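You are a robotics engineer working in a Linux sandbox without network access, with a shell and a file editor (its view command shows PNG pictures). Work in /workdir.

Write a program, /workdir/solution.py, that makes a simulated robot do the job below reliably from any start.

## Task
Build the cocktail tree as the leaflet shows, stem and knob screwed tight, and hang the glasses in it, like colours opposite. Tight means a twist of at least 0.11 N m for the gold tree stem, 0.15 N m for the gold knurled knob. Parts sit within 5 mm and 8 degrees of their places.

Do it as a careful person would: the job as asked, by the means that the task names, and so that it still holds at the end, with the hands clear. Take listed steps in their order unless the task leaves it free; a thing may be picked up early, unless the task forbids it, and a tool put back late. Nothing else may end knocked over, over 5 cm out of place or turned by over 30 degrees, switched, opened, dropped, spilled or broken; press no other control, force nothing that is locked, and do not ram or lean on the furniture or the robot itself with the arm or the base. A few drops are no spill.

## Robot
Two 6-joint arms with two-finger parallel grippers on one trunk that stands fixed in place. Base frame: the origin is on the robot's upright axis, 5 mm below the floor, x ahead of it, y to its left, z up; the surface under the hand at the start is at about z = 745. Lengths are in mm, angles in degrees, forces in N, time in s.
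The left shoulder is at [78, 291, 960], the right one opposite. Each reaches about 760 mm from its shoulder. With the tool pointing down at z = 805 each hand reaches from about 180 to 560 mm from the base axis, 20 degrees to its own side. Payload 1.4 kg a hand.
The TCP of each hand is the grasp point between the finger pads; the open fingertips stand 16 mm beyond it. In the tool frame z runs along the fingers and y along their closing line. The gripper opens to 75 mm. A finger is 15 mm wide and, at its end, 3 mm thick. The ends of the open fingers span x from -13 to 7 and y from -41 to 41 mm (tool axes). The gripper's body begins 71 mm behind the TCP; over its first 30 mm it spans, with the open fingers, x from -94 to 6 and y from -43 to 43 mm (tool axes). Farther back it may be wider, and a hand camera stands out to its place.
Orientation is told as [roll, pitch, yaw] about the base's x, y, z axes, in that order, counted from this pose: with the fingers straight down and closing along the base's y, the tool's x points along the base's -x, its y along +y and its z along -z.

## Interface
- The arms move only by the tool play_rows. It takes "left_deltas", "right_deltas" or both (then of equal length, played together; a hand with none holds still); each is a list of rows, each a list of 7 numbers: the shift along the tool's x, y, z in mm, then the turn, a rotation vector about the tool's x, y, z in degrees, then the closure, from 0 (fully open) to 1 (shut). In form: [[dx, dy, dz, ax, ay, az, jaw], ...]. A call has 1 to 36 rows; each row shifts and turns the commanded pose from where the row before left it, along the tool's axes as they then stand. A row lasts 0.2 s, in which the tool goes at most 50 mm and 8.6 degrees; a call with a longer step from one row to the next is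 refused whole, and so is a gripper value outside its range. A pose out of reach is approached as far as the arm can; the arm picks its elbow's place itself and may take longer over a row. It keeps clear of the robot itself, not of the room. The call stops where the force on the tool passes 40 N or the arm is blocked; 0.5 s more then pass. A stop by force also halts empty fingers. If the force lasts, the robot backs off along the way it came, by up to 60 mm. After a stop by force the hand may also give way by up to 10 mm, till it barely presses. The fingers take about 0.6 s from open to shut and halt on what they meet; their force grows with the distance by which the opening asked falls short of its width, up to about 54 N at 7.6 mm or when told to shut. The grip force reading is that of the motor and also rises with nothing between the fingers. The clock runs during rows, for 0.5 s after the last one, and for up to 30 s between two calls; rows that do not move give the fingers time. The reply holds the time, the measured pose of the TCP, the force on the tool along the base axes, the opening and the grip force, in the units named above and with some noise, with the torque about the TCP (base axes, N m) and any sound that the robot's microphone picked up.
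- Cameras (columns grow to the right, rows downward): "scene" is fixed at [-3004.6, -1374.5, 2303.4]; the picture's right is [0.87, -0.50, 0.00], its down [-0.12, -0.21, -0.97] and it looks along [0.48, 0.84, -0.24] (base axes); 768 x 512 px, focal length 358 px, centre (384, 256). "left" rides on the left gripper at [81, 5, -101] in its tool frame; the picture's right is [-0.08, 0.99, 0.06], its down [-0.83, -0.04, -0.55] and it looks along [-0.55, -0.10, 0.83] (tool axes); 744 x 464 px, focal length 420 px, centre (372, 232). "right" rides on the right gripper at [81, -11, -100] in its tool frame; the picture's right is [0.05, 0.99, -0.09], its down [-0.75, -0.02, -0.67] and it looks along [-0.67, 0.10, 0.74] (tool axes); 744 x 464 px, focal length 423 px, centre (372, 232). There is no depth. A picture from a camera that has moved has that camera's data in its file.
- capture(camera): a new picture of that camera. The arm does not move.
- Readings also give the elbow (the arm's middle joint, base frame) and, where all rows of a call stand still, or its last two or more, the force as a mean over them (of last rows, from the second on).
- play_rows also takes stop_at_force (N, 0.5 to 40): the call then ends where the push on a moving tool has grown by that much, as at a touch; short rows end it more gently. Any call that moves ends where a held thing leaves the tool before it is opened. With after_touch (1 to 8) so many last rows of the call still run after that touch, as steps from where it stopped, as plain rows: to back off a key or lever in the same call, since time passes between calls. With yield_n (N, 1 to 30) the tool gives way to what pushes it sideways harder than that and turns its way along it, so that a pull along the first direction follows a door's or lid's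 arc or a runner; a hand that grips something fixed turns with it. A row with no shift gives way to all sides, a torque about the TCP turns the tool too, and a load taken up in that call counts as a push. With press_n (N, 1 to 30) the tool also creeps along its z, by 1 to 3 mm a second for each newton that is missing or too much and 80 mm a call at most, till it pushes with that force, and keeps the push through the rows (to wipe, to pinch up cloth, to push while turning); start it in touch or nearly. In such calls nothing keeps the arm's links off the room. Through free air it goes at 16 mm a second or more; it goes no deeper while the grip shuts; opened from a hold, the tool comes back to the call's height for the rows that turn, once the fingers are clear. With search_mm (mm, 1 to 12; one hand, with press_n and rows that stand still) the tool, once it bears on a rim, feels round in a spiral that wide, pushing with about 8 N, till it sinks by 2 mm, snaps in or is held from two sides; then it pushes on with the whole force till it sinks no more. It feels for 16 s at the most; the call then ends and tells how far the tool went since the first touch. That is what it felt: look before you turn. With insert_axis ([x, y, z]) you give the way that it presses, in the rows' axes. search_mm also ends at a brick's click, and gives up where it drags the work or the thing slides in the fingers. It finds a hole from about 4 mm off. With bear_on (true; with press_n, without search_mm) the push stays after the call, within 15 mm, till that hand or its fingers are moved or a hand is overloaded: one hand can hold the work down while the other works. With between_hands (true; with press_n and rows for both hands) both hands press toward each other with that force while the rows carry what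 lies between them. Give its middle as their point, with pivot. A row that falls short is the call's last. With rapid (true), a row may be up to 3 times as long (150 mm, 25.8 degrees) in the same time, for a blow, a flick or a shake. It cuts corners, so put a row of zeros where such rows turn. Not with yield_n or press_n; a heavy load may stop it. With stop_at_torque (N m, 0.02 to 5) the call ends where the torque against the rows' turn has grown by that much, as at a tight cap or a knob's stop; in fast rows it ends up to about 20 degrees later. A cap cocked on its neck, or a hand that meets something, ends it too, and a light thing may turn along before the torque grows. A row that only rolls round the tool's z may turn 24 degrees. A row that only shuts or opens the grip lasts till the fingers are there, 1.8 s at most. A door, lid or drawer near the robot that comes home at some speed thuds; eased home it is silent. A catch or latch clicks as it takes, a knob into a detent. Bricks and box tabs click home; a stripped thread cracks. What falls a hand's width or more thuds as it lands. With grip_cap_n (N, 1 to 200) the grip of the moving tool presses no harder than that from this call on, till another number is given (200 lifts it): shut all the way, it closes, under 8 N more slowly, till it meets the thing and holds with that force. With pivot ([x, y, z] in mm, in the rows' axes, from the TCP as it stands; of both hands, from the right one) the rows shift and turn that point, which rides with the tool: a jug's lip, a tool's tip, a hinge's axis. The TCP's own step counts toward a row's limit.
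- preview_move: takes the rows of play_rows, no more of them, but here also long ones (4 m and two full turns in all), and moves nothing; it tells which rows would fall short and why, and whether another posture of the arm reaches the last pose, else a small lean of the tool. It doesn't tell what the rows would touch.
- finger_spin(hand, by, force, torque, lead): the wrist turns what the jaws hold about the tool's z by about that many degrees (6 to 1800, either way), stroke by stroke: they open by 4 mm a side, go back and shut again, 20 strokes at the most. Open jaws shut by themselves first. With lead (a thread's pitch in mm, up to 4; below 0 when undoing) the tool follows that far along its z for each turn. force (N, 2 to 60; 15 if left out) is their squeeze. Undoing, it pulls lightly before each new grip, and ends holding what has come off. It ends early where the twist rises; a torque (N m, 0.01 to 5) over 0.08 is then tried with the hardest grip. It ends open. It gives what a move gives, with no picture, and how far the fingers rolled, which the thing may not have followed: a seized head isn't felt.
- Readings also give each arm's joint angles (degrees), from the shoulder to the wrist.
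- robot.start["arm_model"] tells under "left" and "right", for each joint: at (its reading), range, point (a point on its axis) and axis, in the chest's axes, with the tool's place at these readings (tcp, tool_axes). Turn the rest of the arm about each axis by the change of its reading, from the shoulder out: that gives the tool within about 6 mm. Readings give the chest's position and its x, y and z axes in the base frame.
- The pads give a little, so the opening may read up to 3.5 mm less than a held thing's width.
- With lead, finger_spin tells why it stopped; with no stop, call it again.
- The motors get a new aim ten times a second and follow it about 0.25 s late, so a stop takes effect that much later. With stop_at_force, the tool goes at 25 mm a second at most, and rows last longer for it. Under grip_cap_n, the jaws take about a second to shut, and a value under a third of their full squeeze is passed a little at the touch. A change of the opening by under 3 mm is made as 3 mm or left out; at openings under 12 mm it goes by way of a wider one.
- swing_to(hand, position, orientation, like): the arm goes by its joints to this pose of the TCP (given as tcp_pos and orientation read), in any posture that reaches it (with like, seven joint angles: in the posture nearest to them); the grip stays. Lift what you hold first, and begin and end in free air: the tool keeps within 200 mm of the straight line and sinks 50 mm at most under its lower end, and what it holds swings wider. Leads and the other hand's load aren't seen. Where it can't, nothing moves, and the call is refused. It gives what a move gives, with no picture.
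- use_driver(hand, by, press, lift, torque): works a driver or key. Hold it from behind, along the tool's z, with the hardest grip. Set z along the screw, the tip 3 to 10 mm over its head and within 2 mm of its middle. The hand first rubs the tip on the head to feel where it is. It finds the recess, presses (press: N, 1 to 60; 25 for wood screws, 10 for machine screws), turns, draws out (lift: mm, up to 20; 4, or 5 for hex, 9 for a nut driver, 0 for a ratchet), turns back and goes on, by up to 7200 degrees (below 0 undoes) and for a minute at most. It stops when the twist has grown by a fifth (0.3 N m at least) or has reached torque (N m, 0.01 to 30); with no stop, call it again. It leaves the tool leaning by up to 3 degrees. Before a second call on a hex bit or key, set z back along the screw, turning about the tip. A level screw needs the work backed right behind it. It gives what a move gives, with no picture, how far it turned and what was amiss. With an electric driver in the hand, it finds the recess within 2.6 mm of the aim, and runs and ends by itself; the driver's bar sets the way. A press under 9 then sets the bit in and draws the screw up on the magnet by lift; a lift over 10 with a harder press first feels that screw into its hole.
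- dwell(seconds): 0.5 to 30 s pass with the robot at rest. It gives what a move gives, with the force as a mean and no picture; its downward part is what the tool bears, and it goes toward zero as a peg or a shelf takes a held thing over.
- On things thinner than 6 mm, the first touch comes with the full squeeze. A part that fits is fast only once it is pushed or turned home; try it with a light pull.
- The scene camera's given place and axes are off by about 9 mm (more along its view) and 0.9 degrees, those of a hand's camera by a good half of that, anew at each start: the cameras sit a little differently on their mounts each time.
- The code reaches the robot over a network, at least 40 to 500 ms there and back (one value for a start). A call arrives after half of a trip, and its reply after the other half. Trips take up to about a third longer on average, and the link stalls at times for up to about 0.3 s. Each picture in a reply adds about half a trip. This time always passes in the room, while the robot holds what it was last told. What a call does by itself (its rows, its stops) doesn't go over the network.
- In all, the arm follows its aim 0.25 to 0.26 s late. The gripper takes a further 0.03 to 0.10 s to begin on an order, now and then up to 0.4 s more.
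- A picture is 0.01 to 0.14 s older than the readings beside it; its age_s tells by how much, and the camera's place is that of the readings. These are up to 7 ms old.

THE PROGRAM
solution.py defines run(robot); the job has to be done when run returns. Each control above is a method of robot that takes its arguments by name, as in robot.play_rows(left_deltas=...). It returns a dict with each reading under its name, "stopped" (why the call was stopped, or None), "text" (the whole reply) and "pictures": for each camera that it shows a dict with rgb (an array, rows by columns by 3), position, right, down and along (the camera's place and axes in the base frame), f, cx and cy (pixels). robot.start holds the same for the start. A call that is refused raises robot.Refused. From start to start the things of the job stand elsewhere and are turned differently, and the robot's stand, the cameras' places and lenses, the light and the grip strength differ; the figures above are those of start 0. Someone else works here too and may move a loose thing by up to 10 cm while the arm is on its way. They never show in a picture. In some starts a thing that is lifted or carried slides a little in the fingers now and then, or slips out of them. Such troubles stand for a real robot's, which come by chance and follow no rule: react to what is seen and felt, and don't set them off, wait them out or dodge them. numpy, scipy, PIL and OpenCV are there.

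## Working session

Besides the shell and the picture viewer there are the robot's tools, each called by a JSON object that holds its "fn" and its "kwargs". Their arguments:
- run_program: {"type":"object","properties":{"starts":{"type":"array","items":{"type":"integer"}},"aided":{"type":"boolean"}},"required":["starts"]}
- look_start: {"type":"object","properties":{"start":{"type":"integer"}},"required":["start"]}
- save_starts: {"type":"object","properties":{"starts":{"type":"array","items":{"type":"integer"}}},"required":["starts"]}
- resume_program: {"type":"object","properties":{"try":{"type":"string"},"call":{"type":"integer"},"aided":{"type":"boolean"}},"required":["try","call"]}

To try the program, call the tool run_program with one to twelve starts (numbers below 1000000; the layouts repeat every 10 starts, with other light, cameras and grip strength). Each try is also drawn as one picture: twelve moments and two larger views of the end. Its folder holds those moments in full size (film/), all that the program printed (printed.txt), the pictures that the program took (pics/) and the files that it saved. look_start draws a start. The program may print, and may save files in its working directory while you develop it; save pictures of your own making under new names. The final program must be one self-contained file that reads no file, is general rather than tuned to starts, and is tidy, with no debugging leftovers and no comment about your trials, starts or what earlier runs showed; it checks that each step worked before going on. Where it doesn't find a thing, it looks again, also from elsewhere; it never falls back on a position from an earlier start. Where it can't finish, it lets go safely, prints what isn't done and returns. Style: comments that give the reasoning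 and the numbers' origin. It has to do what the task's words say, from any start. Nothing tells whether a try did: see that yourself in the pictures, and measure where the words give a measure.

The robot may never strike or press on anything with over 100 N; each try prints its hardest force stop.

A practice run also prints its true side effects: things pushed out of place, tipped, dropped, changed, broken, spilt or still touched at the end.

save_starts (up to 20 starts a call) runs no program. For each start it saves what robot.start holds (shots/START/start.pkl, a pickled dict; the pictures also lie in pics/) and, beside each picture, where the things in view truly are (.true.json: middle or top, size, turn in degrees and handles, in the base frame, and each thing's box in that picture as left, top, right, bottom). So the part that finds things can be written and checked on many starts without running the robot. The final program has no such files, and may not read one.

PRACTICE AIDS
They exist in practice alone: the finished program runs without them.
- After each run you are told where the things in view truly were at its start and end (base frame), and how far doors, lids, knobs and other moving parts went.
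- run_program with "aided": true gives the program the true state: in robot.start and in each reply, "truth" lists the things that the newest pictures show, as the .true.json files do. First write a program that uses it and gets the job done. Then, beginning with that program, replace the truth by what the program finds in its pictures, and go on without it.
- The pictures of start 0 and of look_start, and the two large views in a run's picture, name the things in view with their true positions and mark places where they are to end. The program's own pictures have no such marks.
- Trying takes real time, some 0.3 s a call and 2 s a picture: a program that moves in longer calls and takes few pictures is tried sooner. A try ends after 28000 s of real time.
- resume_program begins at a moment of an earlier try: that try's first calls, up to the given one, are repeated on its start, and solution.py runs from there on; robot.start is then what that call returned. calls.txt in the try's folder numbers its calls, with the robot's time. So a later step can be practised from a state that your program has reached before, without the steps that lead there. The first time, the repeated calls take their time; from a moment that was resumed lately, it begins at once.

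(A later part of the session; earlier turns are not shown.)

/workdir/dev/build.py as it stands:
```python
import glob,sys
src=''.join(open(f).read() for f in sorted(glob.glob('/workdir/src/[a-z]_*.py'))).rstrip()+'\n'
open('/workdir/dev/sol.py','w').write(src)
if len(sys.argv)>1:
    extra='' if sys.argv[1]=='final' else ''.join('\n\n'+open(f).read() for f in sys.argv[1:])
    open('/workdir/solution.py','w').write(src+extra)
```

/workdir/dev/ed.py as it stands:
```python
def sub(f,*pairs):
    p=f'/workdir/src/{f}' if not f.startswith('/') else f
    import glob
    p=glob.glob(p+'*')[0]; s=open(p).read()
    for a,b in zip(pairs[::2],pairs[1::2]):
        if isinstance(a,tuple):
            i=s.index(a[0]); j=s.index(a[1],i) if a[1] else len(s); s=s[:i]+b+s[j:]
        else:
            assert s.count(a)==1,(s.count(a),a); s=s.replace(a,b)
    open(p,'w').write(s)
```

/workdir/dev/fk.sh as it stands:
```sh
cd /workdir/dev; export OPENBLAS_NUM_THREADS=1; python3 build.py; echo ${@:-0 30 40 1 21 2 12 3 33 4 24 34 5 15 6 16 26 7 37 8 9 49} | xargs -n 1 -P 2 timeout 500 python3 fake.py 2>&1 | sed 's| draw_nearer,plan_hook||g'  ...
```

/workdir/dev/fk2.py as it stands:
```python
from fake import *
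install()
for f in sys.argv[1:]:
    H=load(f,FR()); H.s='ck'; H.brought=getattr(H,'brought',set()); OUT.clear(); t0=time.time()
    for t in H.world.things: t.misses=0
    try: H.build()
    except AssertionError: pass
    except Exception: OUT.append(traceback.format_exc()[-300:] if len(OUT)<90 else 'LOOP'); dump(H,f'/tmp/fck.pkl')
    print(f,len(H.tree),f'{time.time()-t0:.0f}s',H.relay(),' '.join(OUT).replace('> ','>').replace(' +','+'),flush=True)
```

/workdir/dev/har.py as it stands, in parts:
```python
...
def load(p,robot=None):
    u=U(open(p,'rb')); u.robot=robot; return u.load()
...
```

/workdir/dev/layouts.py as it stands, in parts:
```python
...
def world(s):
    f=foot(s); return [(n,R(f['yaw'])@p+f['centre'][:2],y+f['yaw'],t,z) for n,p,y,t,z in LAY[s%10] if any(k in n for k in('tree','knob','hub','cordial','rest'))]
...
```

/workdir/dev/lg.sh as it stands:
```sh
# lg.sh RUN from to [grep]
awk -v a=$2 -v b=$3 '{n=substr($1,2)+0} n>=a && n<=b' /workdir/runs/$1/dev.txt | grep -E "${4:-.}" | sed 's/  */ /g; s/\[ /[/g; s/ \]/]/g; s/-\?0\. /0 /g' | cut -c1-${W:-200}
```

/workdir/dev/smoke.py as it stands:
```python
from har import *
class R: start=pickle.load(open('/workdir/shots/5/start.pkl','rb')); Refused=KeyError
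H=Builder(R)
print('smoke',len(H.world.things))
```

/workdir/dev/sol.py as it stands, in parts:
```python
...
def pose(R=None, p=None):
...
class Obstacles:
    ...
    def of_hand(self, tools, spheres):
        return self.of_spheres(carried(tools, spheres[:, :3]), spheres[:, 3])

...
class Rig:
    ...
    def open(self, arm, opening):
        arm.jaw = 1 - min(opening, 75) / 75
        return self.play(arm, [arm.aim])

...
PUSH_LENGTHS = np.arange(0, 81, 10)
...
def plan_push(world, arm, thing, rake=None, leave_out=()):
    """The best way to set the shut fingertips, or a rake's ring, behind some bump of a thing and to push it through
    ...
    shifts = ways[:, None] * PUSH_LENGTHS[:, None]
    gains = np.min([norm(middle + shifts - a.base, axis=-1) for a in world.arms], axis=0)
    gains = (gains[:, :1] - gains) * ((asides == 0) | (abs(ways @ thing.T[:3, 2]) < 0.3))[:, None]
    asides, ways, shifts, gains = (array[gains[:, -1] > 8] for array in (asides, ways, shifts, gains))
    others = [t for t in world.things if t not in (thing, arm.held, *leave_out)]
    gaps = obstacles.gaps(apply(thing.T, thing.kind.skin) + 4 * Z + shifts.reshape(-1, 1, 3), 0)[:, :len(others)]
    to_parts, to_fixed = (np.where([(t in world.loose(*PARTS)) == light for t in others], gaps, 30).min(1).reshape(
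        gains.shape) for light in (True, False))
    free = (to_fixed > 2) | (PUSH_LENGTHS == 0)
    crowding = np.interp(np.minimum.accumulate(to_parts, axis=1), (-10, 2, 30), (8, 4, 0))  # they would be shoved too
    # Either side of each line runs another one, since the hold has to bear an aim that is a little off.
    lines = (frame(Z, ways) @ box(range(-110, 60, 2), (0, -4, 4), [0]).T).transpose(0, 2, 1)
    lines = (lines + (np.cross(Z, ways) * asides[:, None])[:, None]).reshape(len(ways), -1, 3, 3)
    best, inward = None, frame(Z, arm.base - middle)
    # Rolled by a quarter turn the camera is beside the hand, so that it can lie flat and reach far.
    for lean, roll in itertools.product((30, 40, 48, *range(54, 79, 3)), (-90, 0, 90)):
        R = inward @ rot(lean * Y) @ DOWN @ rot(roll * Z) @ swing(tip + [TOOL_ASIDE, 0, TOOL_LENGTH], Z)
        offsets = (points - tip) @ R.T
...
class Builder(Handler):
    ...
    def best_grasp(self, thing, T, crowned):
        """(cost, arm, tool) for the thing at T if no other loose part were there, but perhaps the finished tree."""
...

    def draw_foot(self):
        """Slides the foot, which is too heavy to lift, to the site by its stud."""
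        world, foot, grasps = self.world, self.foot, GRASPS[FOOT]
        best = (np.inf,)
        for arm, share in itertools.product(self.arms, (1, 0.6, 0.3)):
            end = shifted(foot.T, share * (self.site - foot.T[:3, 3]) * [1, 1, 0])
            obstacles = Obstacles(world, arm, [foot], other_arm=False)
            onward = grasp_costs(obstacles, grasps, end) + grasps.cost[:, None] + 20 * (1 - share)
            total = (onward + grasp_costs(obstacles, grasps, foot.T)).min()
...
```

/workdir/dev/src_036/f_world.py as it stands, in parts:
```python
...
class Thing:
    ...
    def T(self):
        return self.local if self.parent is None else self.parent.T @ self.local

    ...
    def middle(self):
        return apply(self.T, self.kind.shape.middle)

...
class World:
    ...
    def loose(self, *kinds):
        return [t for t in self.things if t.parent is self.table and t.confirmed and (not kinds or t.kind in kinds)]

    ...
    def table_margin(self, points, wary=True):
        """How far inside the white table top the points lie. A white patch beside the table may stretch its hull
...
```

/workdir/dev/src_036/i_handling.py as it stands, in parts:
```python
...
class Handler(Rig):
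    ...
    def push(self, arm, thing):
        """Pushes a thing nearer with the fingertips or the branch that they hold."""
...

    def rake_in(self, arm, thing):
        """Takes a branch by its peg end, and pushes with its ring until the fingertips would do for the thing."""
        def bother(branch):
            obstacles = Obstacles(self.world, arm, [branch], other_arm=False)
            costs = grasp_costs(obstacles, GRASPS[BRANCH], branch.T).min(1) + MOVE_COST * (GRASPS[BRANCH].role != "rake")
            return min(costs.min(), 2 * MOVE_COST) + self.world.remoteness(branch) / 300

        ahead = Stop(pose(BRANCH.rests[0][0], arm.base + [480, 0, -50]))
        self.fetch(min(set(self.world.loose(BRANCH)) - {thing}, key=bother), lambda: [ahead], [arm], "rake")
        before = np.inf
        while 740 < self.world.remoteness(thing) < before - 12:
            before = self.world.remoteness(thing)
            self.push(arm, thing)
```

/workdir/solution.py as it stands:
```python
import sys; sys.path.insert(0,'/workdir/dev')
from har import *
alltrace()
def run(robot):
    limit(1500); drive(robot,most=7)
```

```bash
cd /workdir/dev; cat > e1.py <<'EOF'
from ed import sub
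sub('h_','''            found[some] += np.where(gap < 1, np.inf, 2 / np.maximum(gap, 1))
''','''            roofed = obstacles.of_hand(pose(p=80 * Z) @ tools[some], wide[-9:] + [0, 0, 0, 20]) < 0  # by the branches
            found[some] += np.where(gap < 1, np.inf, 2 / np.maximum(gap, 1)) + 5 * roofed
''')
EOF
python3 e1.py; python3 build.py; export OPENBLAS_NUM_THREADS=1; python3 fk2.py ../runs/036_start105/ck/875.pkl;  C=420 bash fk.sh 0 30 1 2 3 33 4 5 6 7 17 37 8 9 49 103
```

```text
../runs/036_start105/ck/875.pkl 11 4s [400.  -40.  747.1] q[-15.2 -25.2 100.2  64.7  90.2   0.2] all[8.7] links[30.] hand[30.] ->q[ 40.   46.3  75.4  47.9  68.6 -60. ] all[1.9] links[30.] hand[-0.6] [the left arm finds no free way fit,fetch,pick,approach,go] Rpu Lpu+ Rpi+
0 11 11s [433.4 161.4] >Lhu DRAG123 Lfo >Lbr >Lkn >Lbr~ Lst Rst Lst+ Lhu+ Lkn Lkn+ Rbr Lbr+ Lbr+ Lbr Lbr+ Lbr+ Lpu+ Rpi+ Rpi+ Rpu (blind)+
30 11 12s [473.3 172.2] >Lbr >Lhu DRAG163 Lfo >Lkn >Lbr >Lbr~ Rst Lst Lst+ Lhu+ Lkn Lkn+3 Lbr+ Lbr+ Lbr Lbr+ Lbr+ Lpu+ Rpi+ Rpi+ Rpu+
2 11 12s [384.3  56.8] DRAG138 Rfo >Lbr~ >Lbr Lst~ Lst+ Rhu+ Rkn Lkn Lkn+ Lbr Lbr+ Lbr Lbr+ Lbr Lbr+ Lbr Lbr+ Rpi+ Rpu+ Rpu+ Rpi+
1 11 14s [ 471.3 -171. ] >Lst DRAG172 Rfo >Rpi Lst Rst+ Rhu+ Rkn Rkn+ Lbr Rbr+ Lbr Rbr+ Lbr Rbr+ Lbr Lbr Rbr+ Rpi+ Rpu+ Rpu+ Rpi+
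3 11 8s [ 432.4 -158. ] >Lst DRAG136 Rfo Lst Rst+ Rhu+ Rkn Rkn+ Lbr Rbr+ Rbr+ Rbr+ Lbr+ Rpu+ Rpi (blind)+ Rpi+ Rpu+
4 11 9s [433.9 221.2] DRAG83 Lfo >Lkn Lst Lst Lst+ Lhu+ Lkn Lkn+ Lbr+ Lbr Lbr+ Lbr Lbr+ Lbr Lbr+ Lpu+ Lpi+ Rpi+ Rpu (blind)+
33 11 29s [445.4 223.9] >Lbr >Lbr >Lst DRAG295 Lfo DRAG190 Lfo DRAG89 Lfo >Lbr >lPUSH-kn716 >Lkn Lst+ Rhu+ Lkn Lkn Lkn+ Lbr+ Lbr+ Lbr Lbr+ Lbr+ Lpu+ Rpi+ Rpi+ Rpu (blind)+
6 11 9s [462. 269.] Lst Lst+ Lhu+ Lkn Lkn Lkn+ Lbr Lbr+ Lbr Lbr+ Lbr+ Lbr+ Lpu+ Lpi+ Lpi+ Lpu+
7 11 20s [445.3 238.7] >Lbr >Lhu DRAG314 Lfo DRAG195 Lfo DRAG75 Lfo >Lbr >lPUSH-br817 >Lbr~ Rst Lst Lst+ Lhu+ Rkn Rkn Lkn+ Lbr+ Lbr+ Lbr Lbr+ Lbr Lbr+ Lpu+ Rpi+ Rpi+ Rpu+
17 11 20s [445.3 238.7] >Lbr >Lhu DRAG314 Lfo DRAG195 Lfo DRAG75 Lfo >Lbr >lPUSH-br817 >Lbr~ Rst Lst Lst+ Lhu+ Rkn Rkn Lkn+ Lbr+ Lbr+ Lbr Lbr+ Lbr Lbr+ Lpu+ Rpi+ Rpi+ Rpu+
5 11 66s [440.3 174.6] DRAG130 Lfo >Lbr >>Rpi >Rhu~ >lPUSH-br752 >Lbr~ >lPUSH-kn768 >Lkn~ Rst Lst+ Rhu+ Lkn Lkn Lkn+ Lbr+ Lbr+ Lbr+ Lbr Lbr+ Rpu+ Lpi+ Rpi (blind)+ Lpu+
37 11 11s [372.1  41.5] >Lhu DRAG168 Rfo DRAG48 Lfo >Lkn Rst Lst Lst+ Lhu+ Lkn Lkn+ Rbr+ Lbr+ Lbr Lbr+ Lbr Lbr+ Lpu+ Rpi+ Rpu (blind)+ Rpi (blind)+
8 11 14s [395.4 119.1] >Lbr DRAG86 Lfo >Lkn~ >Lbr Rst Lst+ Rhu+ Lkn Lkn Lkn+ Lbr+ Lbr+ Lbr+ Lbr+ Lpi+ Rpu+ Rpu (blind)+ Rpi+
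9 11 10s [440.2 103.1] >Lbr DRAG174 Lfo >Lkn >Lbr Rst Lst+ Lhu+ Lkn Lkn+ Lbr Lbr+ Lbr+ Lbr+ Lbr Lbr+ Lpi+ Rpu+ Rpu+ Rpi+
49 11 13s [ 434.1 -156.6] >Rbr DRAG169 Rfo DRAG58 Rfo >Rhu >Lkn >Rbr Rst Rst+ Rhu+ Lkn Rkn+ Lbr Rbr+ Rbr+ Lbr Rbr+ Rbr Rbr+ Rpi+ Rpu+ Rpu+ Rpi+
103 11 38s [439.5 169. ] >Lbr >Lbr >Lst DRAG256 Lfo DRAG134 Lfo >lPUSH-kn666 >Lkn Lst+ Rhu+ Lkn Lkn Lkn+ Lbr+ Lbr+ Lbr Lbr+ Lbr+ Lpu+ Rpi+ Rpi+ Rpu (blind)+
```

```bash
cd /workdir/dev; sed -i 's/ + 5 \* roofed/ + 8 * roofed/' ../src/h_plan.py; python3 build.py; python3 smoke.py; cp devsol.py ../solution.py; cat ../solution.py; df -h /workdir | tail -1
```

```text
smoke 3
import sys; sys.path.insert(0,'/workdir/dev')
from har import *
alltrace()
def run(robot):
    limit(1500); drive(robot,most=7)
/dev/vda        252G   15G   68G  18% /
```

{"fn": "run_program", "kwargs": {"starts": [108,103,28,48], "aided": true}}

```text
start 108: the program ran to its end; ended at 1995 s after 1234 calls; force stops 0; side effects: none; picture: runs/037_start108/film.png
truly, at the start (base frame, mm): marble tree foot middle [664.0, 77.0, 769.0], turned -79.0 degrees; walnut hub middle [857.0, -115.0, 761.0], turned 60.0 degrees; gold tree branch middle [619.0, 423.0, 769.0], turned -150.0 degrees; purple cordial glass middle [693.0, -125.0, 785.0], turned -10.0 degrees; gold tree branch middle [766.0, 276.0, 753.0], turned 100.0 degrees; pink cordial glass middle [507.0, -111.0, 785.0], turned 68.0 degrees; gold tree branch middle [486.0, 217.0, 753.0], turned -88.0 degrees; purple cordial glass middle [834.0, -11.0, 785.0], turned 65.0 degrees; gold tree branch middle [659.0, 272.0, 769.0], turned 162.0 degrees; pink cordial glass middle [678.0, -272.0, 785.0], turned 55.0 degrees; gold tree stem middle [901.0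, -302.0, 767.0], turned 142.0 degrees; gold knurled knob middle [488.0, 90.0, 760.0], turned -97.0 degrees; beech branch rest middle [624.0, 393.0, 760.0], turned -67.0 degrees
truly, at the end (base frame, mm): marble tree foot middle [444.0, 209.0, 769.0], turned -65.0 degrees; walnut hub middle [443.0, 209.0, 911.0], turned 31.0 degrees; gold tree branch middle [384.0, 173.0, 920.0], turned -149.0 degrees; purple cordial glass middle [529.0, 261.0, 945.0], turned 153.0 degrees; gold tree branch middle [479.0, 149.0, 920.0], turned -59.0 degrees; pink cordial glass middle [496.0, 123.0, 945.0], turned 80.0 degrees; gold tree branch middle [503.0, 245.0, 920.0], turned 31.0 degrees; purple cordial glass middle [358.0, 157.0, 945.0], turned -133.0 degrees; gold tree branch middle [407.0, 268.0, 920.0], turned 121.0 degrees; pink cordial glass middle [392.0, 295.0, 945.0], turned 131.0 degrees; gold tree stem middle [444.0, 209.0, 856.0], turned 110.0 degrees; gold knurled knob middle [444.0, 209.0, 947.0], turned 46.0 degrees
The tree is built and the glasses hang in it.
[1234] END 11 pics 263 cpu 281

start 103: the program ran to its end; ended at 1456 s after 843 calls; force stops 0; side effects: none; picture: runs/037_start103/film.png
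truly, at the start (base frame, mm): marble tree foot middle [666.0, 75.0, 763.0], turned -59.0 degrees; walnut hub middle [439.0, -200.0, 756.0], turned -72.0 degrees; gold tree branch middle [464.0, 81.0, 748.0], turned -76.0 degrees; purple cordial glass middle [386.0, -88.0, 780.0], turned -106.0 degrees; gold tree branch middle [638.0, 342.0, 764.0], turned 133.0 degrees; pink cordial glass middle [603.0, -327.0, 780.0], turned 121.0 degrees; gold tree branch middle [498.0, 455.0, 748.0], turned 56.0 degrees; purple cordial glass middle [696.0, -242.0, 780.0], turned -161.0 degrees; gold tree branch middle [468.0, 229.0, 748.0], turned -46.0 degrees; pink cordial glass middle [576.0, -165.0, 780.0], turned -164.0 degrees; gold tree stem middle [549.0, -24.0, 761.0], turned 110.0 degrees; gold knurled knob middle [693.0, 239.0, 754.0], turned 69.0 degrees; beech branch rest middle [653.0, 377.0, 755.0], turned -134.0 degrees; wooden muddler middle [455.0, -798.0, 805.0], turned -94.0 degrees
truly, at the end (base frame, mm): marble tree foot middle [442.0, 167.0, 763.0], turned -79.0 degrees; walnut hub middle [442.0, 167.0, 906.0], turned -64.0 degrees; gold tree branch middle [473.0, 105.0, 914.0], turned -64.0 degrees; purple cordial glass middle [487.0, 77.0, 939.0], turned -155.0 degrees; gold tree branch middle [412.0, 230.0, 914.0], turned 116.0 degrees; pink cordial glass middle [353.0, 124.0, 939.0], turned 148.0 degrees; gold tree branch middle [380.0, 137.0, 914.0], turned -154.0 degrees; purple cordial glass middle [399.0, 258.0, 939.0], turned -108.0 degrees; gold tree branch middle [505.0, 198.0, 914.0], turned 26.0 degrees; pink cordial glass middle [534.0, 211.0, 939.0], turned -180.0 degrees; gold tree stem middle [442.0, 167.0, 851.0], turned 52.0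 degrees; gold knurled knob middle [442.0, 167.0, 941.0], turned 63.0 degrees
The tree is built and the glasses hang in it.
[843] END 11 pics 164 cpu 119

start 28: the program ran to its end; ended at 3063 s after 1476 calls; force stops 0; side effects: none; picture: runs/037_start28/film.png
truly, at the start (base frame, mm): marble tree foot middle [664.0, 77.0, 765.0], turned -79.0 degrees; walnut hub middle [857.0, -114.0, 757.0], turned 60.0 degrees; gold tree branch middle [618.0, 423.0, 765.0], turned -150.0 degrees; purple cordial glass middle [693.0, -124.0, 781.0], turned -10.0 degrees; gold tree branch middle [766.0, 276.0, 749.0], turned 100.0 degrees; pink cordial glass middle [507.0, -111.0, 781.0], turned 68.0 degrees; gold tree branch middle [486.0, 217.0, 749.0], turned -88.0 degrees; purple cordial glass middle [834.0, -11.0, 781.0], turned 65.0 degrees; gold tree branch middle [659.0, 272.0, 765.0], turned 162.0 degrees; pink cordial glass middle [678.0, -272.0, 781.0], turned 55.0 degrees; gold tree stem middle [901.0, -301.0, 763.0], turned 142.0 degrees; gold knurled knob middle [488.0, 91.0, 756.0], turned -97.0 degrees
truly, at the end (base frame, mm): marble tree foot middle [443.0, 206.0, 765.0], turned -61.0 degrees; walnut hub middle [443.0, 206.0, 907.0], turned 31.0 degrees; gold tree branch middle [407.0, 265.0, 916.0], turned 121.0 degrees; purple cordial glass middle [391.0, 291.0, 941.0], turned 34.0 degrees; gold tree branch middle [479.0, 147.0, 916.0], turned -59.0 degrees; pink cordial glass middle [357.0, 155.0, 941.0], turned -55.0 degrees; gold tree branch middle [502.0, 242.0, 916.0], turned 31.0 degrees; purple cordial glass middle [496.0, 119.0, 941.0], turned 59.0 degrees; gold tree branch middle [383.0, 170.0, 916.0],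 turned -149.0 degrees; pink cordial glass middle [530.0, 259.0, 941.0], turned 132.0 degrees; gold tree stem middle [443.0, 206.0, 852.0], turned -158.0 degrees; gold knurled knob middle [443.0, 206.0, 943.0], turned 44.0 degrees
133 Setback: the left arm was stopped on its way: stopped in row 12 (left hand): the held thing left the tool; the commanded pose is now the measured one.
1334 Setback: the left arm was stopped on its way: stopped in row 5 (left hand): the held thing left the tool; the commanded pose is now the measured one.
The tree is built and the glasses hang in it.
[1476] END 11 pics 321 cpu 424

start 48: the program ran to its end; ended at 1281 s after 712 calls; force stops 0; side effects: ct stem on the floor; picture: runs/037_start48/film.png
truly, at the start (base frame, mm): marble tree foot middle [664.0, 77.0, 763.0], turned -79.0 degrees; walnut hub middle [857.0, -115.0, 755.0], turned 60.0 degrees; gold tree branch middle [619.0, 423.0, 763.0], turned -150.0 degrees; purple cordial glass middle [693.0, -125.0, 779.0], turned -10.0 degrees; gold tree branch middle [766.0, 276.0, 747.0], turned 100.0 degrees; pink cordial glass middle [507.0, -111.0, 779.0], turned 68.0 degrees; gold tree branch middle [486.0, 217.0, 747.0], turned -88.0 degrees; purple cordial glass middle [834.0, -11.0, 779.0], turned 65.0 degrees; gold tree branch middle [659.0, 272.0, 763.0], turned 162.0 degrees; pink cordial glass middle [678.0, -272.0, 779.0], turned 55.0 degrees; gold tree stem middle [901.0, -302.0, 761.0], turned 142.0 degrees; gold knurled knob middle [488.0, 90.0, 754.0], turned -97.0 degrees; beech branch rest middle [624.0, 393.0, 754.0], turned -67.0 degrees
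truly, at the end (base frame, mm): marble tree foot middle [457.0, 194.0, 763.0], turned -44.0 degrees; walnut hub middle [857.0, -115.0, 755.0], turned 60.0 degrees; gold tree branch middle [619.0, 423.0, 763.0], turned -150.0 degrees; purple cordial glass middle [693.0, -125.0, 779.0], turned -10.0 degrees; gold tree branch middle [497.0, 444.0, 747.0], turned -60.0 degrees; pink cordial glass middle [507.0, -111.0, 779.0], turned 68.0 degrees; gold tree branch middle [489.0, -255.0, 747.0], turned 61.0 degrees; purple cordial glass middle [737.0, -86.0, 779.0], turned 83.0 degrees; gold tree branch middle [496.0, 563.0, 747.0], turned -90.0 degrees; pink cordial glass middle [622.0, 9.0, 779.0], turned 26.0 degrees; gold tree stem middle [813.0, -821.0, 21.0], turned 111.0 degrees; gold knurled knob middle [375.0, 582.0, 765.0], turned 148.0 degrees
136 Setback: the fingers did not close properly on the branch.
296 Setback: the stem cannot be pushed as planned.
387 Setback: the stem is nowhere to be seen.
468 Setback: the stem is nowhere to be seen.
549 Setback: the stem is nowhere to be seen.
630 Setback: the stem is nowhere to be seen.
711 Setback: the stem is nowhere to be seen.
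[712] END 0 pics 180 cpu 177
```

```bash
cd /workdir/dev; W=190 bash lg.sh 037_start48 262 312 | head -80; R=../runs/037_start48/ck; ls $R | sort -n | tr '\n' ' '
```

```text
[262 477] r 1 [-0.4 -3.3 0 0.7 0 0.1] 1.0 -> [812.7 -228.2 819.7] [72.2 1.4 -92.1] F [-10.5 -0.7 2.6] t -0.05 w 11.0 57.9 
[263 482] r 20 [-63.1 -14.3 -47.2 0 0 0.] 1.0 -> [759.3 -286.8 807.1] [71.1 2. -92.1] F [2.8 -0.6 -2.3] t -0.02 w 11.0 58.2 
[264 483] r 2 [1.3 -16. 0.9 1.8 -0.1 0.] 1.0 -> [757.3 -285.8 802.3] [70.4 2. -92.1] F [0 0.8 1.4] t 0.01 w 11.0 58.3 
[265 484] r 3 [11.3 5.5 7. 0 0 0.] 1.0 -> [764.8 -277.4 807.6] [70.6 1.8 -91.9] F [-2.6 0.3 0.3] t 0.01 w 11.0 58.5 
[266 486] r 7 [2.2 65.6 -22.4 0 0 -0.] 1.0 -> [764. -276.5 867.6] [70 1.8 -91.9] F [9. 0 -3.2] t -0.03 w 11.0 58.1 
[267 486] PIC 60 r 0.2s 2 HELD bran[0.1 0 -0.1 -0.1 0 0.] s0.70/0.48; stem[20.6 6. 0 -0.2 0.2 16.9] s0.97/0.90
[267 486] >> push right stem[862. -374.6 762.8]
[268 486] PIC 61 r 0.1s 2 HELD bran[0.1 0 -0.1 0 0 0.] s0.83/0.53
[269 491] r 4 [-30 -12.6 47.9 -6.9 -3.7 0.5] 1.0 -> [805.1 -305.5 844.1] [76.4 1.4 -95.6] F [-7.7 0.6 1.7] t 0.07 w 11.0 57.7 
[270 491] PIC 62 r 0.2s 2 HELD bran[0 -0.1 0 -0.1 0.1 0.] s0.84/0.61; stem[-2.2 -3.9 0 0 0 -0.4] s0.97/0.93
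[271 494] r 3 [-3.6 -14.6 1.7 0.1 -0.3 0.] 1.0 -> [804.5 -308.8 833.3] [76.8 1.4 -95.9] F [-0.8 -0.1 0.6] t 0.02 w 11.0 58.1 
[272 496] r 4 [-2.3 -26.1 8.4 -1. -0.1 0.1] 1.0 -> [808.9 -309.8 811.1] [78.2 1.5 -96.] F [-1. -0.6 0.] t 0.0 w 11.0 58.0 
[273 497] r 1 [-1.1 -5.3 -0.6 0.4 0 0.] 1.0 -> [808.9 -309.7 808.6] [78.8 1.5 -95.9] F [-3.3 0.1 2.5] t -0.01 w 11.0 57.6 
[274 498] r 1 [-1.2 -2.9 -1. 1. -0.1 0.] 1.0 -> [806.1 -309.3 801.6] [77.9 1.5 -95.6] F [2.4 0.4 -0.2] t 0.03 w 11.0 58.7 
[275 498] r 1 [-1.1 4.6 0.3 0.1 -0.4 0.1] 1.0 -> [805.1 -310.5 795.2] [76.2 1.5 -96.] F [0.8 0.1 0.6] t 0.09 w 11.0 57.7 
[276 499] r 1 [0.1 -2.5 2.9 -1.6 0 0.] 1.0 -> [807.8 -311.4 798.8] [78. 1.4 -96.3] F [-11.6 0.5 5.4] t 0.06 w 11.0 58.2 
[277 500] r 2 [0.6 -6.7 0.7 0.2 0.3 0.] 1.0 -> [808.3 -312. 793.4] [78.1 1.4 -96.3] F [-7.7 -0.1 2.7] t 0.07 w 11.0 58.5 
[278 505] r 20 [-47.7 -12.9 -62.9 0 0 0.] 1.0 -> [738.3 -352.9 787.6] [78.3 2. -96.4] F [2.9 0.3 -2.2] t -0.02 w 11.0 58.1 
[279 506] r 1 [1.5 -8.3 -0.4 0.6 0.3 0.2] 1.0 -> [737.7 -352.2 786.5] [78.4 2. -96.3] F [1.2 -0.4 -0.5] t -0.02 w 11.0 58.0 
[280 507] r 3 [8.7 5.3 10.3 0 0 0.] 1.0 -> [747.9 -346.2 787.4] [77.7 1.9 -96.3] F [-3.3 0.3 1.] t -0.02 w 11.0 58.1 
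[281 509] r 7 [2.3 68. -14.1 0 0 -0.] 1.0 -> [748.1 -347.9 848.1] [77.2 2. -96.4] F [3.1 -0.9 -2.3] t 0.0 w 11.0 58.1 
[282 509] PIC 63 r 0.2s 2 HELD bran[-0.1 -0.2 0.1 -0.1 0.2 -0.2] s0.76/0.62; stem[32. -25. 0 0 0.1 3.1] s0.97/0.93
[282 509] >> push right stem[834.6 -439.4 763.2]
[283 509] PIC 64 r 0.1s 2 HELD bran[0 -0.2 0.1 -0.1 0.2 -0.2] s0.85/0.62
[284 514] r 4 [-12.6 10.2 41.7 6.3 -4.3 0.4] 1.0 -> [787.9 -366.7 853.] [70.7 1.1 -100.7] F [-7.7 1.5 1.9] t -0.05 w 11.0 57.8 
[285 514] PIC 65 r 0.1s 2 HELD bran[0.1 0.2 -0.1 0 0 0.2] s0.85/0.63
[286 518] r 3 [-0.3 -14.6 3.8 0.1 0 0.1] 1.0 -> [788.8 -364.3 838.9] [70.8 1.1 -100.6] F [-10.4 1.5 3.1] t 0.02 w 11.0 58.4 
[287 520] r 4 [0.2 -24.4 9.4 -1. 0 0.2] 1.0 -> [791.5 -363.5 820.1] [72.6 1.6 -100.6] F [0.8 -0.8 0.6] t 0.03 w 11.0 57.9 
[288 520] r 1 [-0.6 -7.2 1.2 0.8 -0.2 -0.2] 1.0 -> [791.7 -362.7 815.7] [72.3 1.6 -100.6] F [-3.5 0.5 1.3] t 0.05 w 11.0 57.8 
[289 521] r 1 [-1.3 -3. -0.1 0.5 -0.2 -0.2] 1.0 -> [790.5 -362.7 812.] [72. 1.3 -100.6] F [2.9 -0.7 0.3] t 0.04 w 11.0 58.5 
[290 523] r 4 [-1.2 -12.3 4.3 0.2 -0.1 0.1] 1.0 -> [789.6 -363.7 796.9] [71.1 1.1 -100.6] F [-1.2 0.7 0.8] t 0.05 w 11.0 57.8 
[291 528] r 20 [-52.6 -20.3 -56.8 0 0 0.] 1.0 -> [723.6 -404.1 795.7] [72.4 1.2 -100.9] F [6.3 -1.5 -4.2] t -0.05 w 11.0 57.6 heard: thud, thud
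[292 528] r 1 [2.1 2.7 2.3 -1. 0.3 0.1] 1.0 -> [723.7 -403.7 794.1] [72.3 1.3 -100.9] F [-2.5 -0.2 0.] t 0.02 w 11.0 58.3 
[293 530] r 3 [9.4 6. 9. 0 0 0.] 1.0 -> [733.3 -399.7 795.2] [71.7 1.1 -100.9] F [-2.5 0 1.1] t 0.03 w 11.0 57.8 
[294 532] r 7 [1.4 66.3 -20.9 0 0 -0.] 1.0 -> [732.8 -398.1 854.5] [71.1 1.1 -100.9] F [7.1 -2.3 -4.5] t -0.02 w 11.0 58.3 
[295 532] PIC 66 r 0.2s 1 HELD bran[0 0.1 -0.1 0.1 0.1 -0.] s0.81/0.65; stem m1
[295 532] >> look_anew stem[780 -469.9 763.2]
[295 532] >> push right stem[780 -469.9 763.2]
[296 532] PIC 67 r 0.2s 1 HELD bran[0 0 -0.1 0 0.1 0.] s0.82/0.66; stem m2
[296 532] ## TROUBLE the stem cannot be pushed as planned ['draw_nearer:2216', 'rake_in:2049', 'push:2019']
[297 538] r {'seconds': 2} -> [732.6 -398.1 853.6] [71. 1.1 -100.9] F [2. -0.4 -1.3] t 0.02 w 11.0 57.8 
[297 538] CHECKPOINT 
[297 538] >> set_aside branch[777.5 -432.9 835.4]
[297 538] >> fetch branch[777.5 -432.9 835.4] 
[297 538] >> put_down right stop[455.1 -303.2 764.5][0.1 0.2 1.] 
[298 544] r 27 [221. 42.7 -142.1 -25.5 44.5 -130.6] 1.0 -> [456.3 -302.1 795.6] [3.1 -48.9 57.3] F [1.4 -0.8 -1.5] t -0.02 w 11.0 58.4 
[299 544] PIC 68 r 0.4s 9 HELD bran[0 0 0.4 0 -0.1 -0.1] s0.75/0.61; stem m2
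[300 546] r 2 [11.1 -2.2 11.7 0.2 -0.6 -0.7] 1.0 -> [458.9 -300.5 783.5] [1.5 -49.8 59.2] F [-4.1 1.7 2.2] t -0.01 w 11.0 57.6 
[301 547] r 1 [3.4 -0.5 1.8 0.1 0.2 0.5] 1.0 -> [457.9 -302.4 778.2] [2.4 -49.6 58.2] F [-3.5 2.2 1.9] t -0.05 w 11.0 57.4 
[302 548] r 3 [5.6 -0.5 6.5 0.2 0.1 -0.1] 1.0 -> [461.9 -302. 772.7] [1.4 -49.6 58.7] F [-0.9 -0.6 1.6] t 0.04 w 11.0 57.4 
[303 549] r 1 [0 0 0 0 0 0.] 0.67 -> [462. -302. 772.8] [1.5 -49.9 58.7] F [0.5 0.6 1.3] t 0.0 w 25.0 0.1 
[304 551] r 4 [1.1 0.2 -38. -0.1 0.1 0.] 0.67 -> [445.5 -324.9 790.7] [2.6 -49.7 57.7] F [-0.3 0.6 -2.1] t 0.01 w 25.0 0.1 
[305 551] PIC 69 r 0.3s 7 stem m2
[305 551] CHECKPOINT 
[305 551] >> look_anew stem[779. -469.4 763.]
[306 555] r 16 [-156.1 -127.1 -8. 45. 7.9 54.9] 0.0 -> [634.3 -418.5 895.3] [0 -40.6 -10.6] F [-4.2 1.3 -0.6] t 0.04 w 74.6 0.1 
[307 555] PIC 70 r 0.2s 1 GONE stem
[308 559] r 12 [120.1 -23.6 -380.4 2.8 0.4 3.3] 0.0 -> [304.4 -365.6 1108.4] [-0.2 -40.3 -14.5] F [0.8 0.6 0.3] t 0.02 w 74.6 0.2 
[309 560] r {'position': [304.4, -365.6, 1108.4], 'orientation': [-0.2000000000000003, -40.300000000000004, -14.500000000000002], 'like': [-15.064491589959188, -24.783263594957123, 0.0, 99.9
[310 562] l 11 [56.5 -69.3 125.1 21.2 32.6 53.2] 0.0 -> [294.3 311. 966.] [0.1 -4.7 -40.8] F [0.7 0.2 0.4] t 0.01 w 75.0 0.0 
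[311 562] PIC 71 l 0.2s 6 
[312 566] l 11 [-41.9 67.9 -131.5 -21.1 -32.1 -53.6] 0.0 -> [301.7 365.1 1105.4] [0 -39.2 14.7] F [0.8 -0.7 -1.] t 0.03 w 75.0 0.0 
0.pkl 36.pkl 54.pkl 73.pkl 94.pkl 113.pkl 125.pkl 137.pkl 158.pkl 215.pkl 223.pkl 245.pkl 297.pkl 305.pkl 388.pkl 469.pkl 550.pkl 631.pkl 
```

```bash
cd /workdir/dev; for r in 037_start108 037_start28 036_start108; do echo $r; grep -E '>> (push|pick|rake_in) .*stem' ../runs/$r/dev.txt | head -8; done; grep -lE '>> push .*stem' ../runs/*/dev.txt
```

```text
037_start108
[243 408] >> rake_in right stem[ 905.3 -309.8  765.6]
[273 459] >> push right stem[ 905.1 -310.   766.4]
[548 948] >> rake_in right stem[ 907.5 -304.3  766.7]
[559 966] >> push right stem[ 907.5 -304.4  766.7]
[574 993] >> push right stem[ 878.9 -353.9  766.9]
[593 1023] >> pick right stem[ 871.8 -351.2  767.1] 
[609 1048] >> pick right stem[ 420.9 -100.7  825.9] 
[626 1071] >> pick left stem[420.9  -2.7 826. ] 
037_start28
[283 618] >> rake_in right stem[ 906.5 -309.6  762.7]
[318 690] >> push right stem[ 906.4 -309.5  763.3]
[399 881] >> rake_in right stem[ 907.3 -304.6  763.3]
[409 908] >> push right stem[ 907.3 -304.8  763.4]
[573 1323] >> rake_in right stem[ 902.1 -299.9  763.3]
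[583 1346] >> push right stem[ 902.1 -299.9  763.3]
[597 1377] >> push right stem[ 883.  -342.2  763.9]
[617 1426] >> rake_in right stem[ 875.5 -332.6  764.2]
036_start108
[279 614] >> rake_in right stem[ 902.6 -310.2  767.1]
[289 646] >> push right stem[ 902.6 -310.2  767.1]
[300 674] >> push right stem[ 879.4 -355.8  767.7]
[472 1009] >> pick right stem[ 862.6 -422.4  767.3] 
[489 1039] >> pick right stem[ 517.9 -359.5  766.9] 
[505 1062] >> pick right stem[ 520.2 -360.3  766.2] 
[523 1086] >> pick right stem[ 521.2 -360.4  766.1] 
[544 1115] >> pick right stem[ 520.6 -359.9  766.6] 
../runs/028_start18/dev.txt
../runs/031_start38/dev.txt
../runs/032_start38/dev.txt
../runs/034_start18/dev.txt
../runs/036_start108/dev.txt
../runs/037_start108/dev.txt
../runs/037_start28/dev.txt
../runs/037_start48/dev.txt
```

```bash
cd /workdir/dev; W=150 bash lg.sh 037_start28 125 760 '>>|##' | grep -vE 'fetch|look_anew|put_down|make_way' | cut -c1-110; cat pu.py
```

```text
[133 248] ## TROUBLE the left arm was stopped on its way: stopped in row 12 (left hand): the held thing left t
[184 368] >> set_aside branch[769.9 274.7 749.6]
[188 377] >> push left branch[770 274.7 749.6]
[198 424] >> set_aside branch[723.3 222.3 749.6]
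[198 424] >> pick left branch[723.3 222.3 749.6] 
[217 458] >> set_aside hub[861.8 -119.8 756.9]
[221 468] >> rake_in left purple glass[839. -15.9 781.6]
[221 468] >> pick left branch[417.2 461.4 749.4] 
[237 513] >> pick left branch[419.4 459.6 750.1] 
[245 527] >> push left purple glass[839. -16.1 781.4]
[258 561] >> push left purple glass[791.2 -67.4 781.3]
[270 588] >> set_aside branch[760.4 -44.3 838.9]
[279 608] >> set_aside hub[861.7 -120.2 756.9]
[283 618] >> rake_in right stem[906.5 -309.6 762.7]
[283 618] >> pick left branch[421.6 462. 749.3] 
[304 664] >> pick right branch[460.2 -21. 749.3] 
[318 690] >> push right stem[906.4 -309.5 763.3]
[334 728] >> set_aside branch[789.2 -295.9 851.6]
[341 741] >> set_aside hub[860.4 -121.6 757.5]
[343 746] >> set_aside pink glass[506.8 -115.6 782.] 
[343 746] >> pick right pink glass[506.8 -115.6 782.] 
[361 790] >> set_aside hub[860.2 -122.1 757.6]
[363 796] >> set_aside purple glass[694.1 -131.3 782.1] 
[363 796] >> pick right purple glass[694.1 -131.3 782.1] 
[379 834] >> set_aside hub[859.9 -122.2 757.5]
[381 840] >> set_aside pink glass[677.7 -279.6 782.3] 
[381 840] >> pick right pink glass[677.7 -279.6 782.3] 
[397 876] >> set_aside hub[859.6 -122.1 757.3]
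[399 881] >> rake_in right stem[907.3 -304.6 763.3]
[399 881] >> pick right branch[499.8 -402. 749.7] 
[409 908] >> push right stem[907.3 -304.8 763.4]
[421 936] >> set_aside branch[815.5 -224.4 851.8]
[430 953] >> set_aside hub[859.3 -123.1 757.5]
[432 958] >> set_aside purple glass[744.1 -112.5 782.] 
[432 958] >> pick right purple glass[744.1 -112.5 782.] 
[452 1000] >> set_aside hub[859.3 -123.2 757.5]
[454 1005] >> rake_in right hub[859.3 -123.2 757.5]
[454 1005] >> pick right branch[541.3 -240.2 749.6] 
[461 1027] >> push right hub[859.3 -123.2 757.5]
[472 1053] >> push right hub[829.5 -75.2 757.6]
[486 1078] >> push right hub[799.2 -37.4 757.6]
[498 1102] >> push right hub[765.5 1.7 757.6]
[510 1130] >> set_aside branch[730.1 -19.5 842.5]
[518 1146] >> set_aside hub[725.4 61. 757.5]
[522 1156] >> set_aside purple glass[619.4 32.4 781.6] 
[522 1156] >> pick left purple glass[619.4 32.4 781.6] 
[537 1211] >> set_aside hub[724.5 59.4 757.5]
[539 1219] >> push left hub[724.4 59.4 757.6]
[549 1277] >> set_aside hub[659.2 83.2 757.6]
[549 1277] >> pick left hub[659.2 83.2 757.6] 
[573 1323] >> rake_in right stem[902.1 -299.9 763.3]
[573 1323] >> pick right branch[540.1 -241.3 750.] 
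[583 1346] >> push right stem[902.1 -299.9 763.3]
[597 1377] >> push right stem[883. -342.2 763.9]
[608 1408] >> set_aside branch[769.7 -348.7 853.3]
[617 1426] >> rake_in right stem[875.5 -332.6 764.2]
[617 1426] >> pick right branch[541.8 -259.4 750.1] 
[626 1448] >> push right stem[875.5 -332.7 764.2]
[638 1477] >> set_aside branch[782.9 -262.5 853.4]
[648 1496] >> set_aside purple glass[658.7 -402.4 782.8] 
[648 1496] >> pick right purple glass[658.7 -402.4 782.8] 
[666 1525] >> pick right stem[867.6 -330.9 764.1] 
[684 1564] >> pick left stem[480.1 -80.9 822.7] 
[700 1600] >> pick left stem[497.6 421.9 823.5] 
[733 1661] ## press ('stem', 0) [0.7 0 15.7 -0.4 -0.3] -> [1.2 -3.7 12.6 -0.8 0.8] False
[749 1682] ## press ('stem', 0) [0.5 0.3 13.7 0.4 0.1] -> [0.2 0.4 6.1 0.2 0.3] True
"""pu.py RUN : each push: where the tip went relative to the thing"""
from har import *
import re
r=sys.argv[1].replace('.','_start'); L=open(f'/workdir/runs/{r}/dev.txt').read().split('\n'); cnt=0
for i,l in enumerate(L):
    m=re.match(r'\[(\d+) \d+\] ([lr]) 20 \[',l)
    if not m or not any('>> push' in x for x in L[i-16:i]) or not re.search(r' -?0\. +-?0\. +-?0\. *\]',l): continue
    kind=[x for x in L[:i] if '>> push' in x][-1]; mid=np.array(re.search(r'\[([^\]]*)\] *$',kind).group(1).split(),float)
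    pic=next(int(x.split('PIC ')[1].split()[0]) for x in L[i::-1] if 'PIC' in x); nxt=next(x for x in L[i:] if 'PIC' in x)
    w,arm,data=load(f'/workdir/runs/{r}/ov/{pic}.pkl'); data['rgb']=cv2.imdecode(data['rgb'],1); w.white=w.white*1.; w.not_white=w.not_white*1.; w.see(arm,data)
    t=min(w.loose(),key=lambda t:norm(t.middle-mid)); tip=apply(arm.held.local,RING_MIDDLE-4*Z) if arm.held else 16*Z
    G=pose(frame(Z,t.middle-arm.base),[*t.middle[:2],w.height])
    def at(x):
        p,o=[np.array(y.split(),float) for y in re.search(r'-> \[([^\]]*)\] \[([^\]]*)\]',x).groups()]
        return inv(G)@arm.true_pose(pose(Rotation.from_euler('xyz',o,degrees=True).as_matrix()@DOWN,p))
    w2=load(f'/workdir/runs/{r}/ov/{pic+2}.pkl')[0]; t2=min(w2.loose(t.kind),key=lambda u:norm(u.middle-mid),default=t)
    a=at(L[i-1]); pts=apply(arm.held.local,BRANCH.bulk) if arm.held else SHUT_FINGERS
    print(m.group(1),'pic',pic,m.group(2),t.kind.name[:4],round(norm((t.middle-arm.base)[:2])),'ax',(inv(G)@t.T)[:3,2],'tip',apply(a,tip).round(),'->',apply(at(l),tip).round(),'x',a[:3,0],'gap',round(t.kind.shape.distance(apply(inv(t.T)@G@a,pts)).min(),1),'moved',apply(inv(G),t2.middle)[:2].round())
    cnt+=1
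    if cnt>=int(sys.argv[2]): break
```

```bash
cd /workdir/dev; grep -n "def table_margin" -A14 ../src/f_world.py; cat > e1.py <<'EOF'
from ed import sub
s=open('/workdir/src/i_handling.py').read()
i=s.index('    def rake_in'); body=s[i:]
open('/workdir/src/i_handling.py','w').write(s[:i].rstrip()+'\n')
body=body.rstrip()+'\n\n'
body=body.replace('until the fingertips would do for the thing','until the fingers would do for the thing').replace('''            self.push(arm, thing)
''','''            self.push(arm, thing)
            if np.isfinite(self.best_grasp(thing, thing.T, False)[0]):
                break
''')
sub('j_','    def draw_foot(self):',body+'    def draw_foot(self):')
sub('h_','''    free = (to_fixed > 2) | (PUSH_LENGTHS == 0)
''','''    to_edge = world.table_margin((middle + shifts).reshape(-1, 3)).reshape(gains.shape)
    rolls = thing.kind.shape.is_round and abs(thing.T[2, 2]) < 0.5  # and may go on after the push
    free = (to_fixed > 2) & (to_edge >= np.minimum(to_edge[:, :1], 140 if rolls else 60)) | (PUSH_LENGTHS == 0)
''')
EOF
python3 e1.py; python3 build.py; cat > t1.py <<'EOF'
from har import *
H=load('../runs/037_start48/ck/245.pkl')
for pic in (57,61,64):
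    w=load(f'../runs/037_start48/ov/{pic}.pkl')[0]; H.world=w; H.arms=w.arms
    t=w.loose(STEM)[0]; print(t.middle,w.table_margin(t.middle[None]),H.best_grasp(t,t.T,False)[0]); a=w.arms[1]; p=plan_push(w,a,t,a.held.local); print(p and (p.cost,p.way))
EOF
python3 t1.py
```

```text
171:    def table_margin(self, points, wary=True):
172-        """How far inside the white table top the points lie. A white patch beside the table may stretch its hull
173-        out over the floor, so a wary answer leaves out all dark cells that are joined to the outside."""
174-        top = cv2.morphologyEx((self.white > self.not_white).astype(np.uint8), cv2.MORPH_OPEN, np.ones((3, 3)))
175-        count, labels, stats, _ = cv2.connectedComponentsWithStats(top)
176-        if count < 2:
177-            return np.zeros(len(points))
178-        cells = cv2.findNonZero((labels == 1 + stats[1:, cv2.CC_STAT_AREA].argmax()).astype(np.uint8))
179-        top = cv2.fillConvexPoly(np.zeros_like(top), cv2.convexHull(cells), 1) > 0
180-        if wary:
181-            top = ndimage.binary_fill_holes(top & (self.white >= self.not_white))
182-        margin = 10 * (ndimage.distance_transform_edt(top) - ndimage.distance_transform_edt(~top)) - 5
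183-        return ndimage.map_coordinates(margin, (points[:, :2] - [MAP_X[0], MAP_Y[0]]).T / 10, order=1, mode="nearest")
184-
185-    # ---- taking in a picture
[ 898.5 -315.   762.6] [126.5] inf
(np.float64(-4.872035182404962), array([-61.3,  51.4,   0. ]))
[ 862.  -374.6  762.8] [94.5] 8.309799316020033
(np.float64(-6.680714343714553), array([-40. ,  69.3,   0. ]))
[ 834.6 -439.4  763.2] [43.1] 6.821577863618884
(np.float64(-7.232450233981244), array([-40. ,  69.3,   0. ]))
```

```bash
cd /workdir/dev; for r in 037.28 037.108 037.48 036.108 034.18; do echo $r; python3 pu.py $r 30 2>&1 | grep stem; done; grep -n "MAP_X" ../src/*.py | head -3; python3 top.py ../runs/037_start48/ck/245.pkl ../runs/037_start48/ck/631.pkl
```

```text
037.28
330 pic 83 r stem 847 ax [-0.8  0.6 -0. ] tip [-35.   2.  46.] -> [-105.   41.   38.] x [-0. -1. -0.] gap -1.6 moved [5. 7.]
417 pic 106 r stem 847 ax [-0.8  0.6 -0. ] tip [-16.  11.  57.] -> [-80.  61.  42.] x [-0.  1.  0.] gap 0.9 moved [-4.  3.]
593 pic 148 r stem 842 ax [-0.7  0.7 -0. ] tip [-16.  39.  28.] -> [-45. -10.  26.] x [ 0.  1. -0.] gap -1.0 moved [-19. -42.]
604 pic 151 r stem 824 ax [-1.   0.3 -0. ] tip [-25.  -3.  56.] -> [-104.   18.   41.] x [-0. -1.  0.] gap 2.1 moved [-8. 11.]
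634 pic 159 r stem 816 ax [-0.9  0.4 -0. ] tip [-14.   9.  55.] -> [-86.  49.  41.] x [0. 1. 0.] gap -0.7 moved [-7.  1.]
037.108
282 pic 63 r stem 845 ax [-0.8  0.6 -0. ] tip [-37.   3.  48.] -> [-109.   40.   39.] x [-0. -1.  0.] gap -0.3 moved [4. 5.]
570 pic 134 r stem 848 ax [-0.8  0.6 -0. ] tip [-15.  36.  51.] -> [-70. -23.  29.] x [-0.  1.  0.] gap -1.6 moved [-28. -50.]
581 pic 137 r stem 820 ax [-1.   0.2 -0. ] tip [-17.   4.  57.] -> [-99.  10.  41.] x [-0.  1.  0.] gap 1.3 moved [-7.  4.]
037.48
263 pic 59 r stem 838 ax [-0.8  0.6 -0. ] tip [-15.  34.  47.] -> [-68. -25.  35.] x [0. 1. 0.] gap -1.8 moved [-35. -60.]
278 pic 62 r stem 804 ax [-1.   0.3 -0. ] tip [16.  8. 31.] -> [-50. -38.  28.] x [ 0.  1. -0.] gap -4.4 moved [-19. -63.]
291 pic 65 r stem 786 ax [-1.   0.2 -0. ] tip [15. 14. 26.] -> [-43. -36.  28.] x [-0.  1. -0.] gap -3.3 moved [-47. -40.]
036.108
296 pic 67 r stem 843 ax [-0.8  0.6 -0. ] tip [-13.  35.  30.] -> [-64. -21.  29.] x [0. 1. 0.] gap -1.6 moved [-22. -46.]
313 pic 70 r stem 820 ax [-1.   0.2 -0. ] tip [10. 13. 25.] -> [-35. -45.  27.] x [0. 1. 0.] gap -5.4 moved [-11. -64.]
034.18
405 pic 96 r stem 842 ax [-0.8  0.6 -0. ] tip [-12.  33.  52.] -> [-76. -19.  36.] x [ 0.  1. -0.] gap -1.1 moved [-21. -24.]
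419 pic 99 r stem 820 ax [-0.8  0.6 -0. ] tip [-1. 28. 41.] -> [-65. -25.  27.] x [0. 1. 0.] gap -1.4 moved [-29. -52.]
434 pic 102 r stem 791 ax [-1.   0.2 -0. ] tip [ 15. -27.  26.] -> [-27.  39.  28.] x [-0. -1.  0.] gap -4.1 moved [11. 58.]
../src/f_world.py:7:MAP_X, MAP_Y = np.arange(0, 1200, 10), np.arange(-1200, 1200, 10)
../src/f_world.py:60:        self.white, self.not_white = np.zeros((2, len(MAP_X), len(MAP_Y)))
../src/f_world.py:183:        return ndimage.map_coordinates(margin, (points[:, :2] - [MAP_X[0], MAP_Y[0]]).T / 10, order=1, mode="nearest")
```

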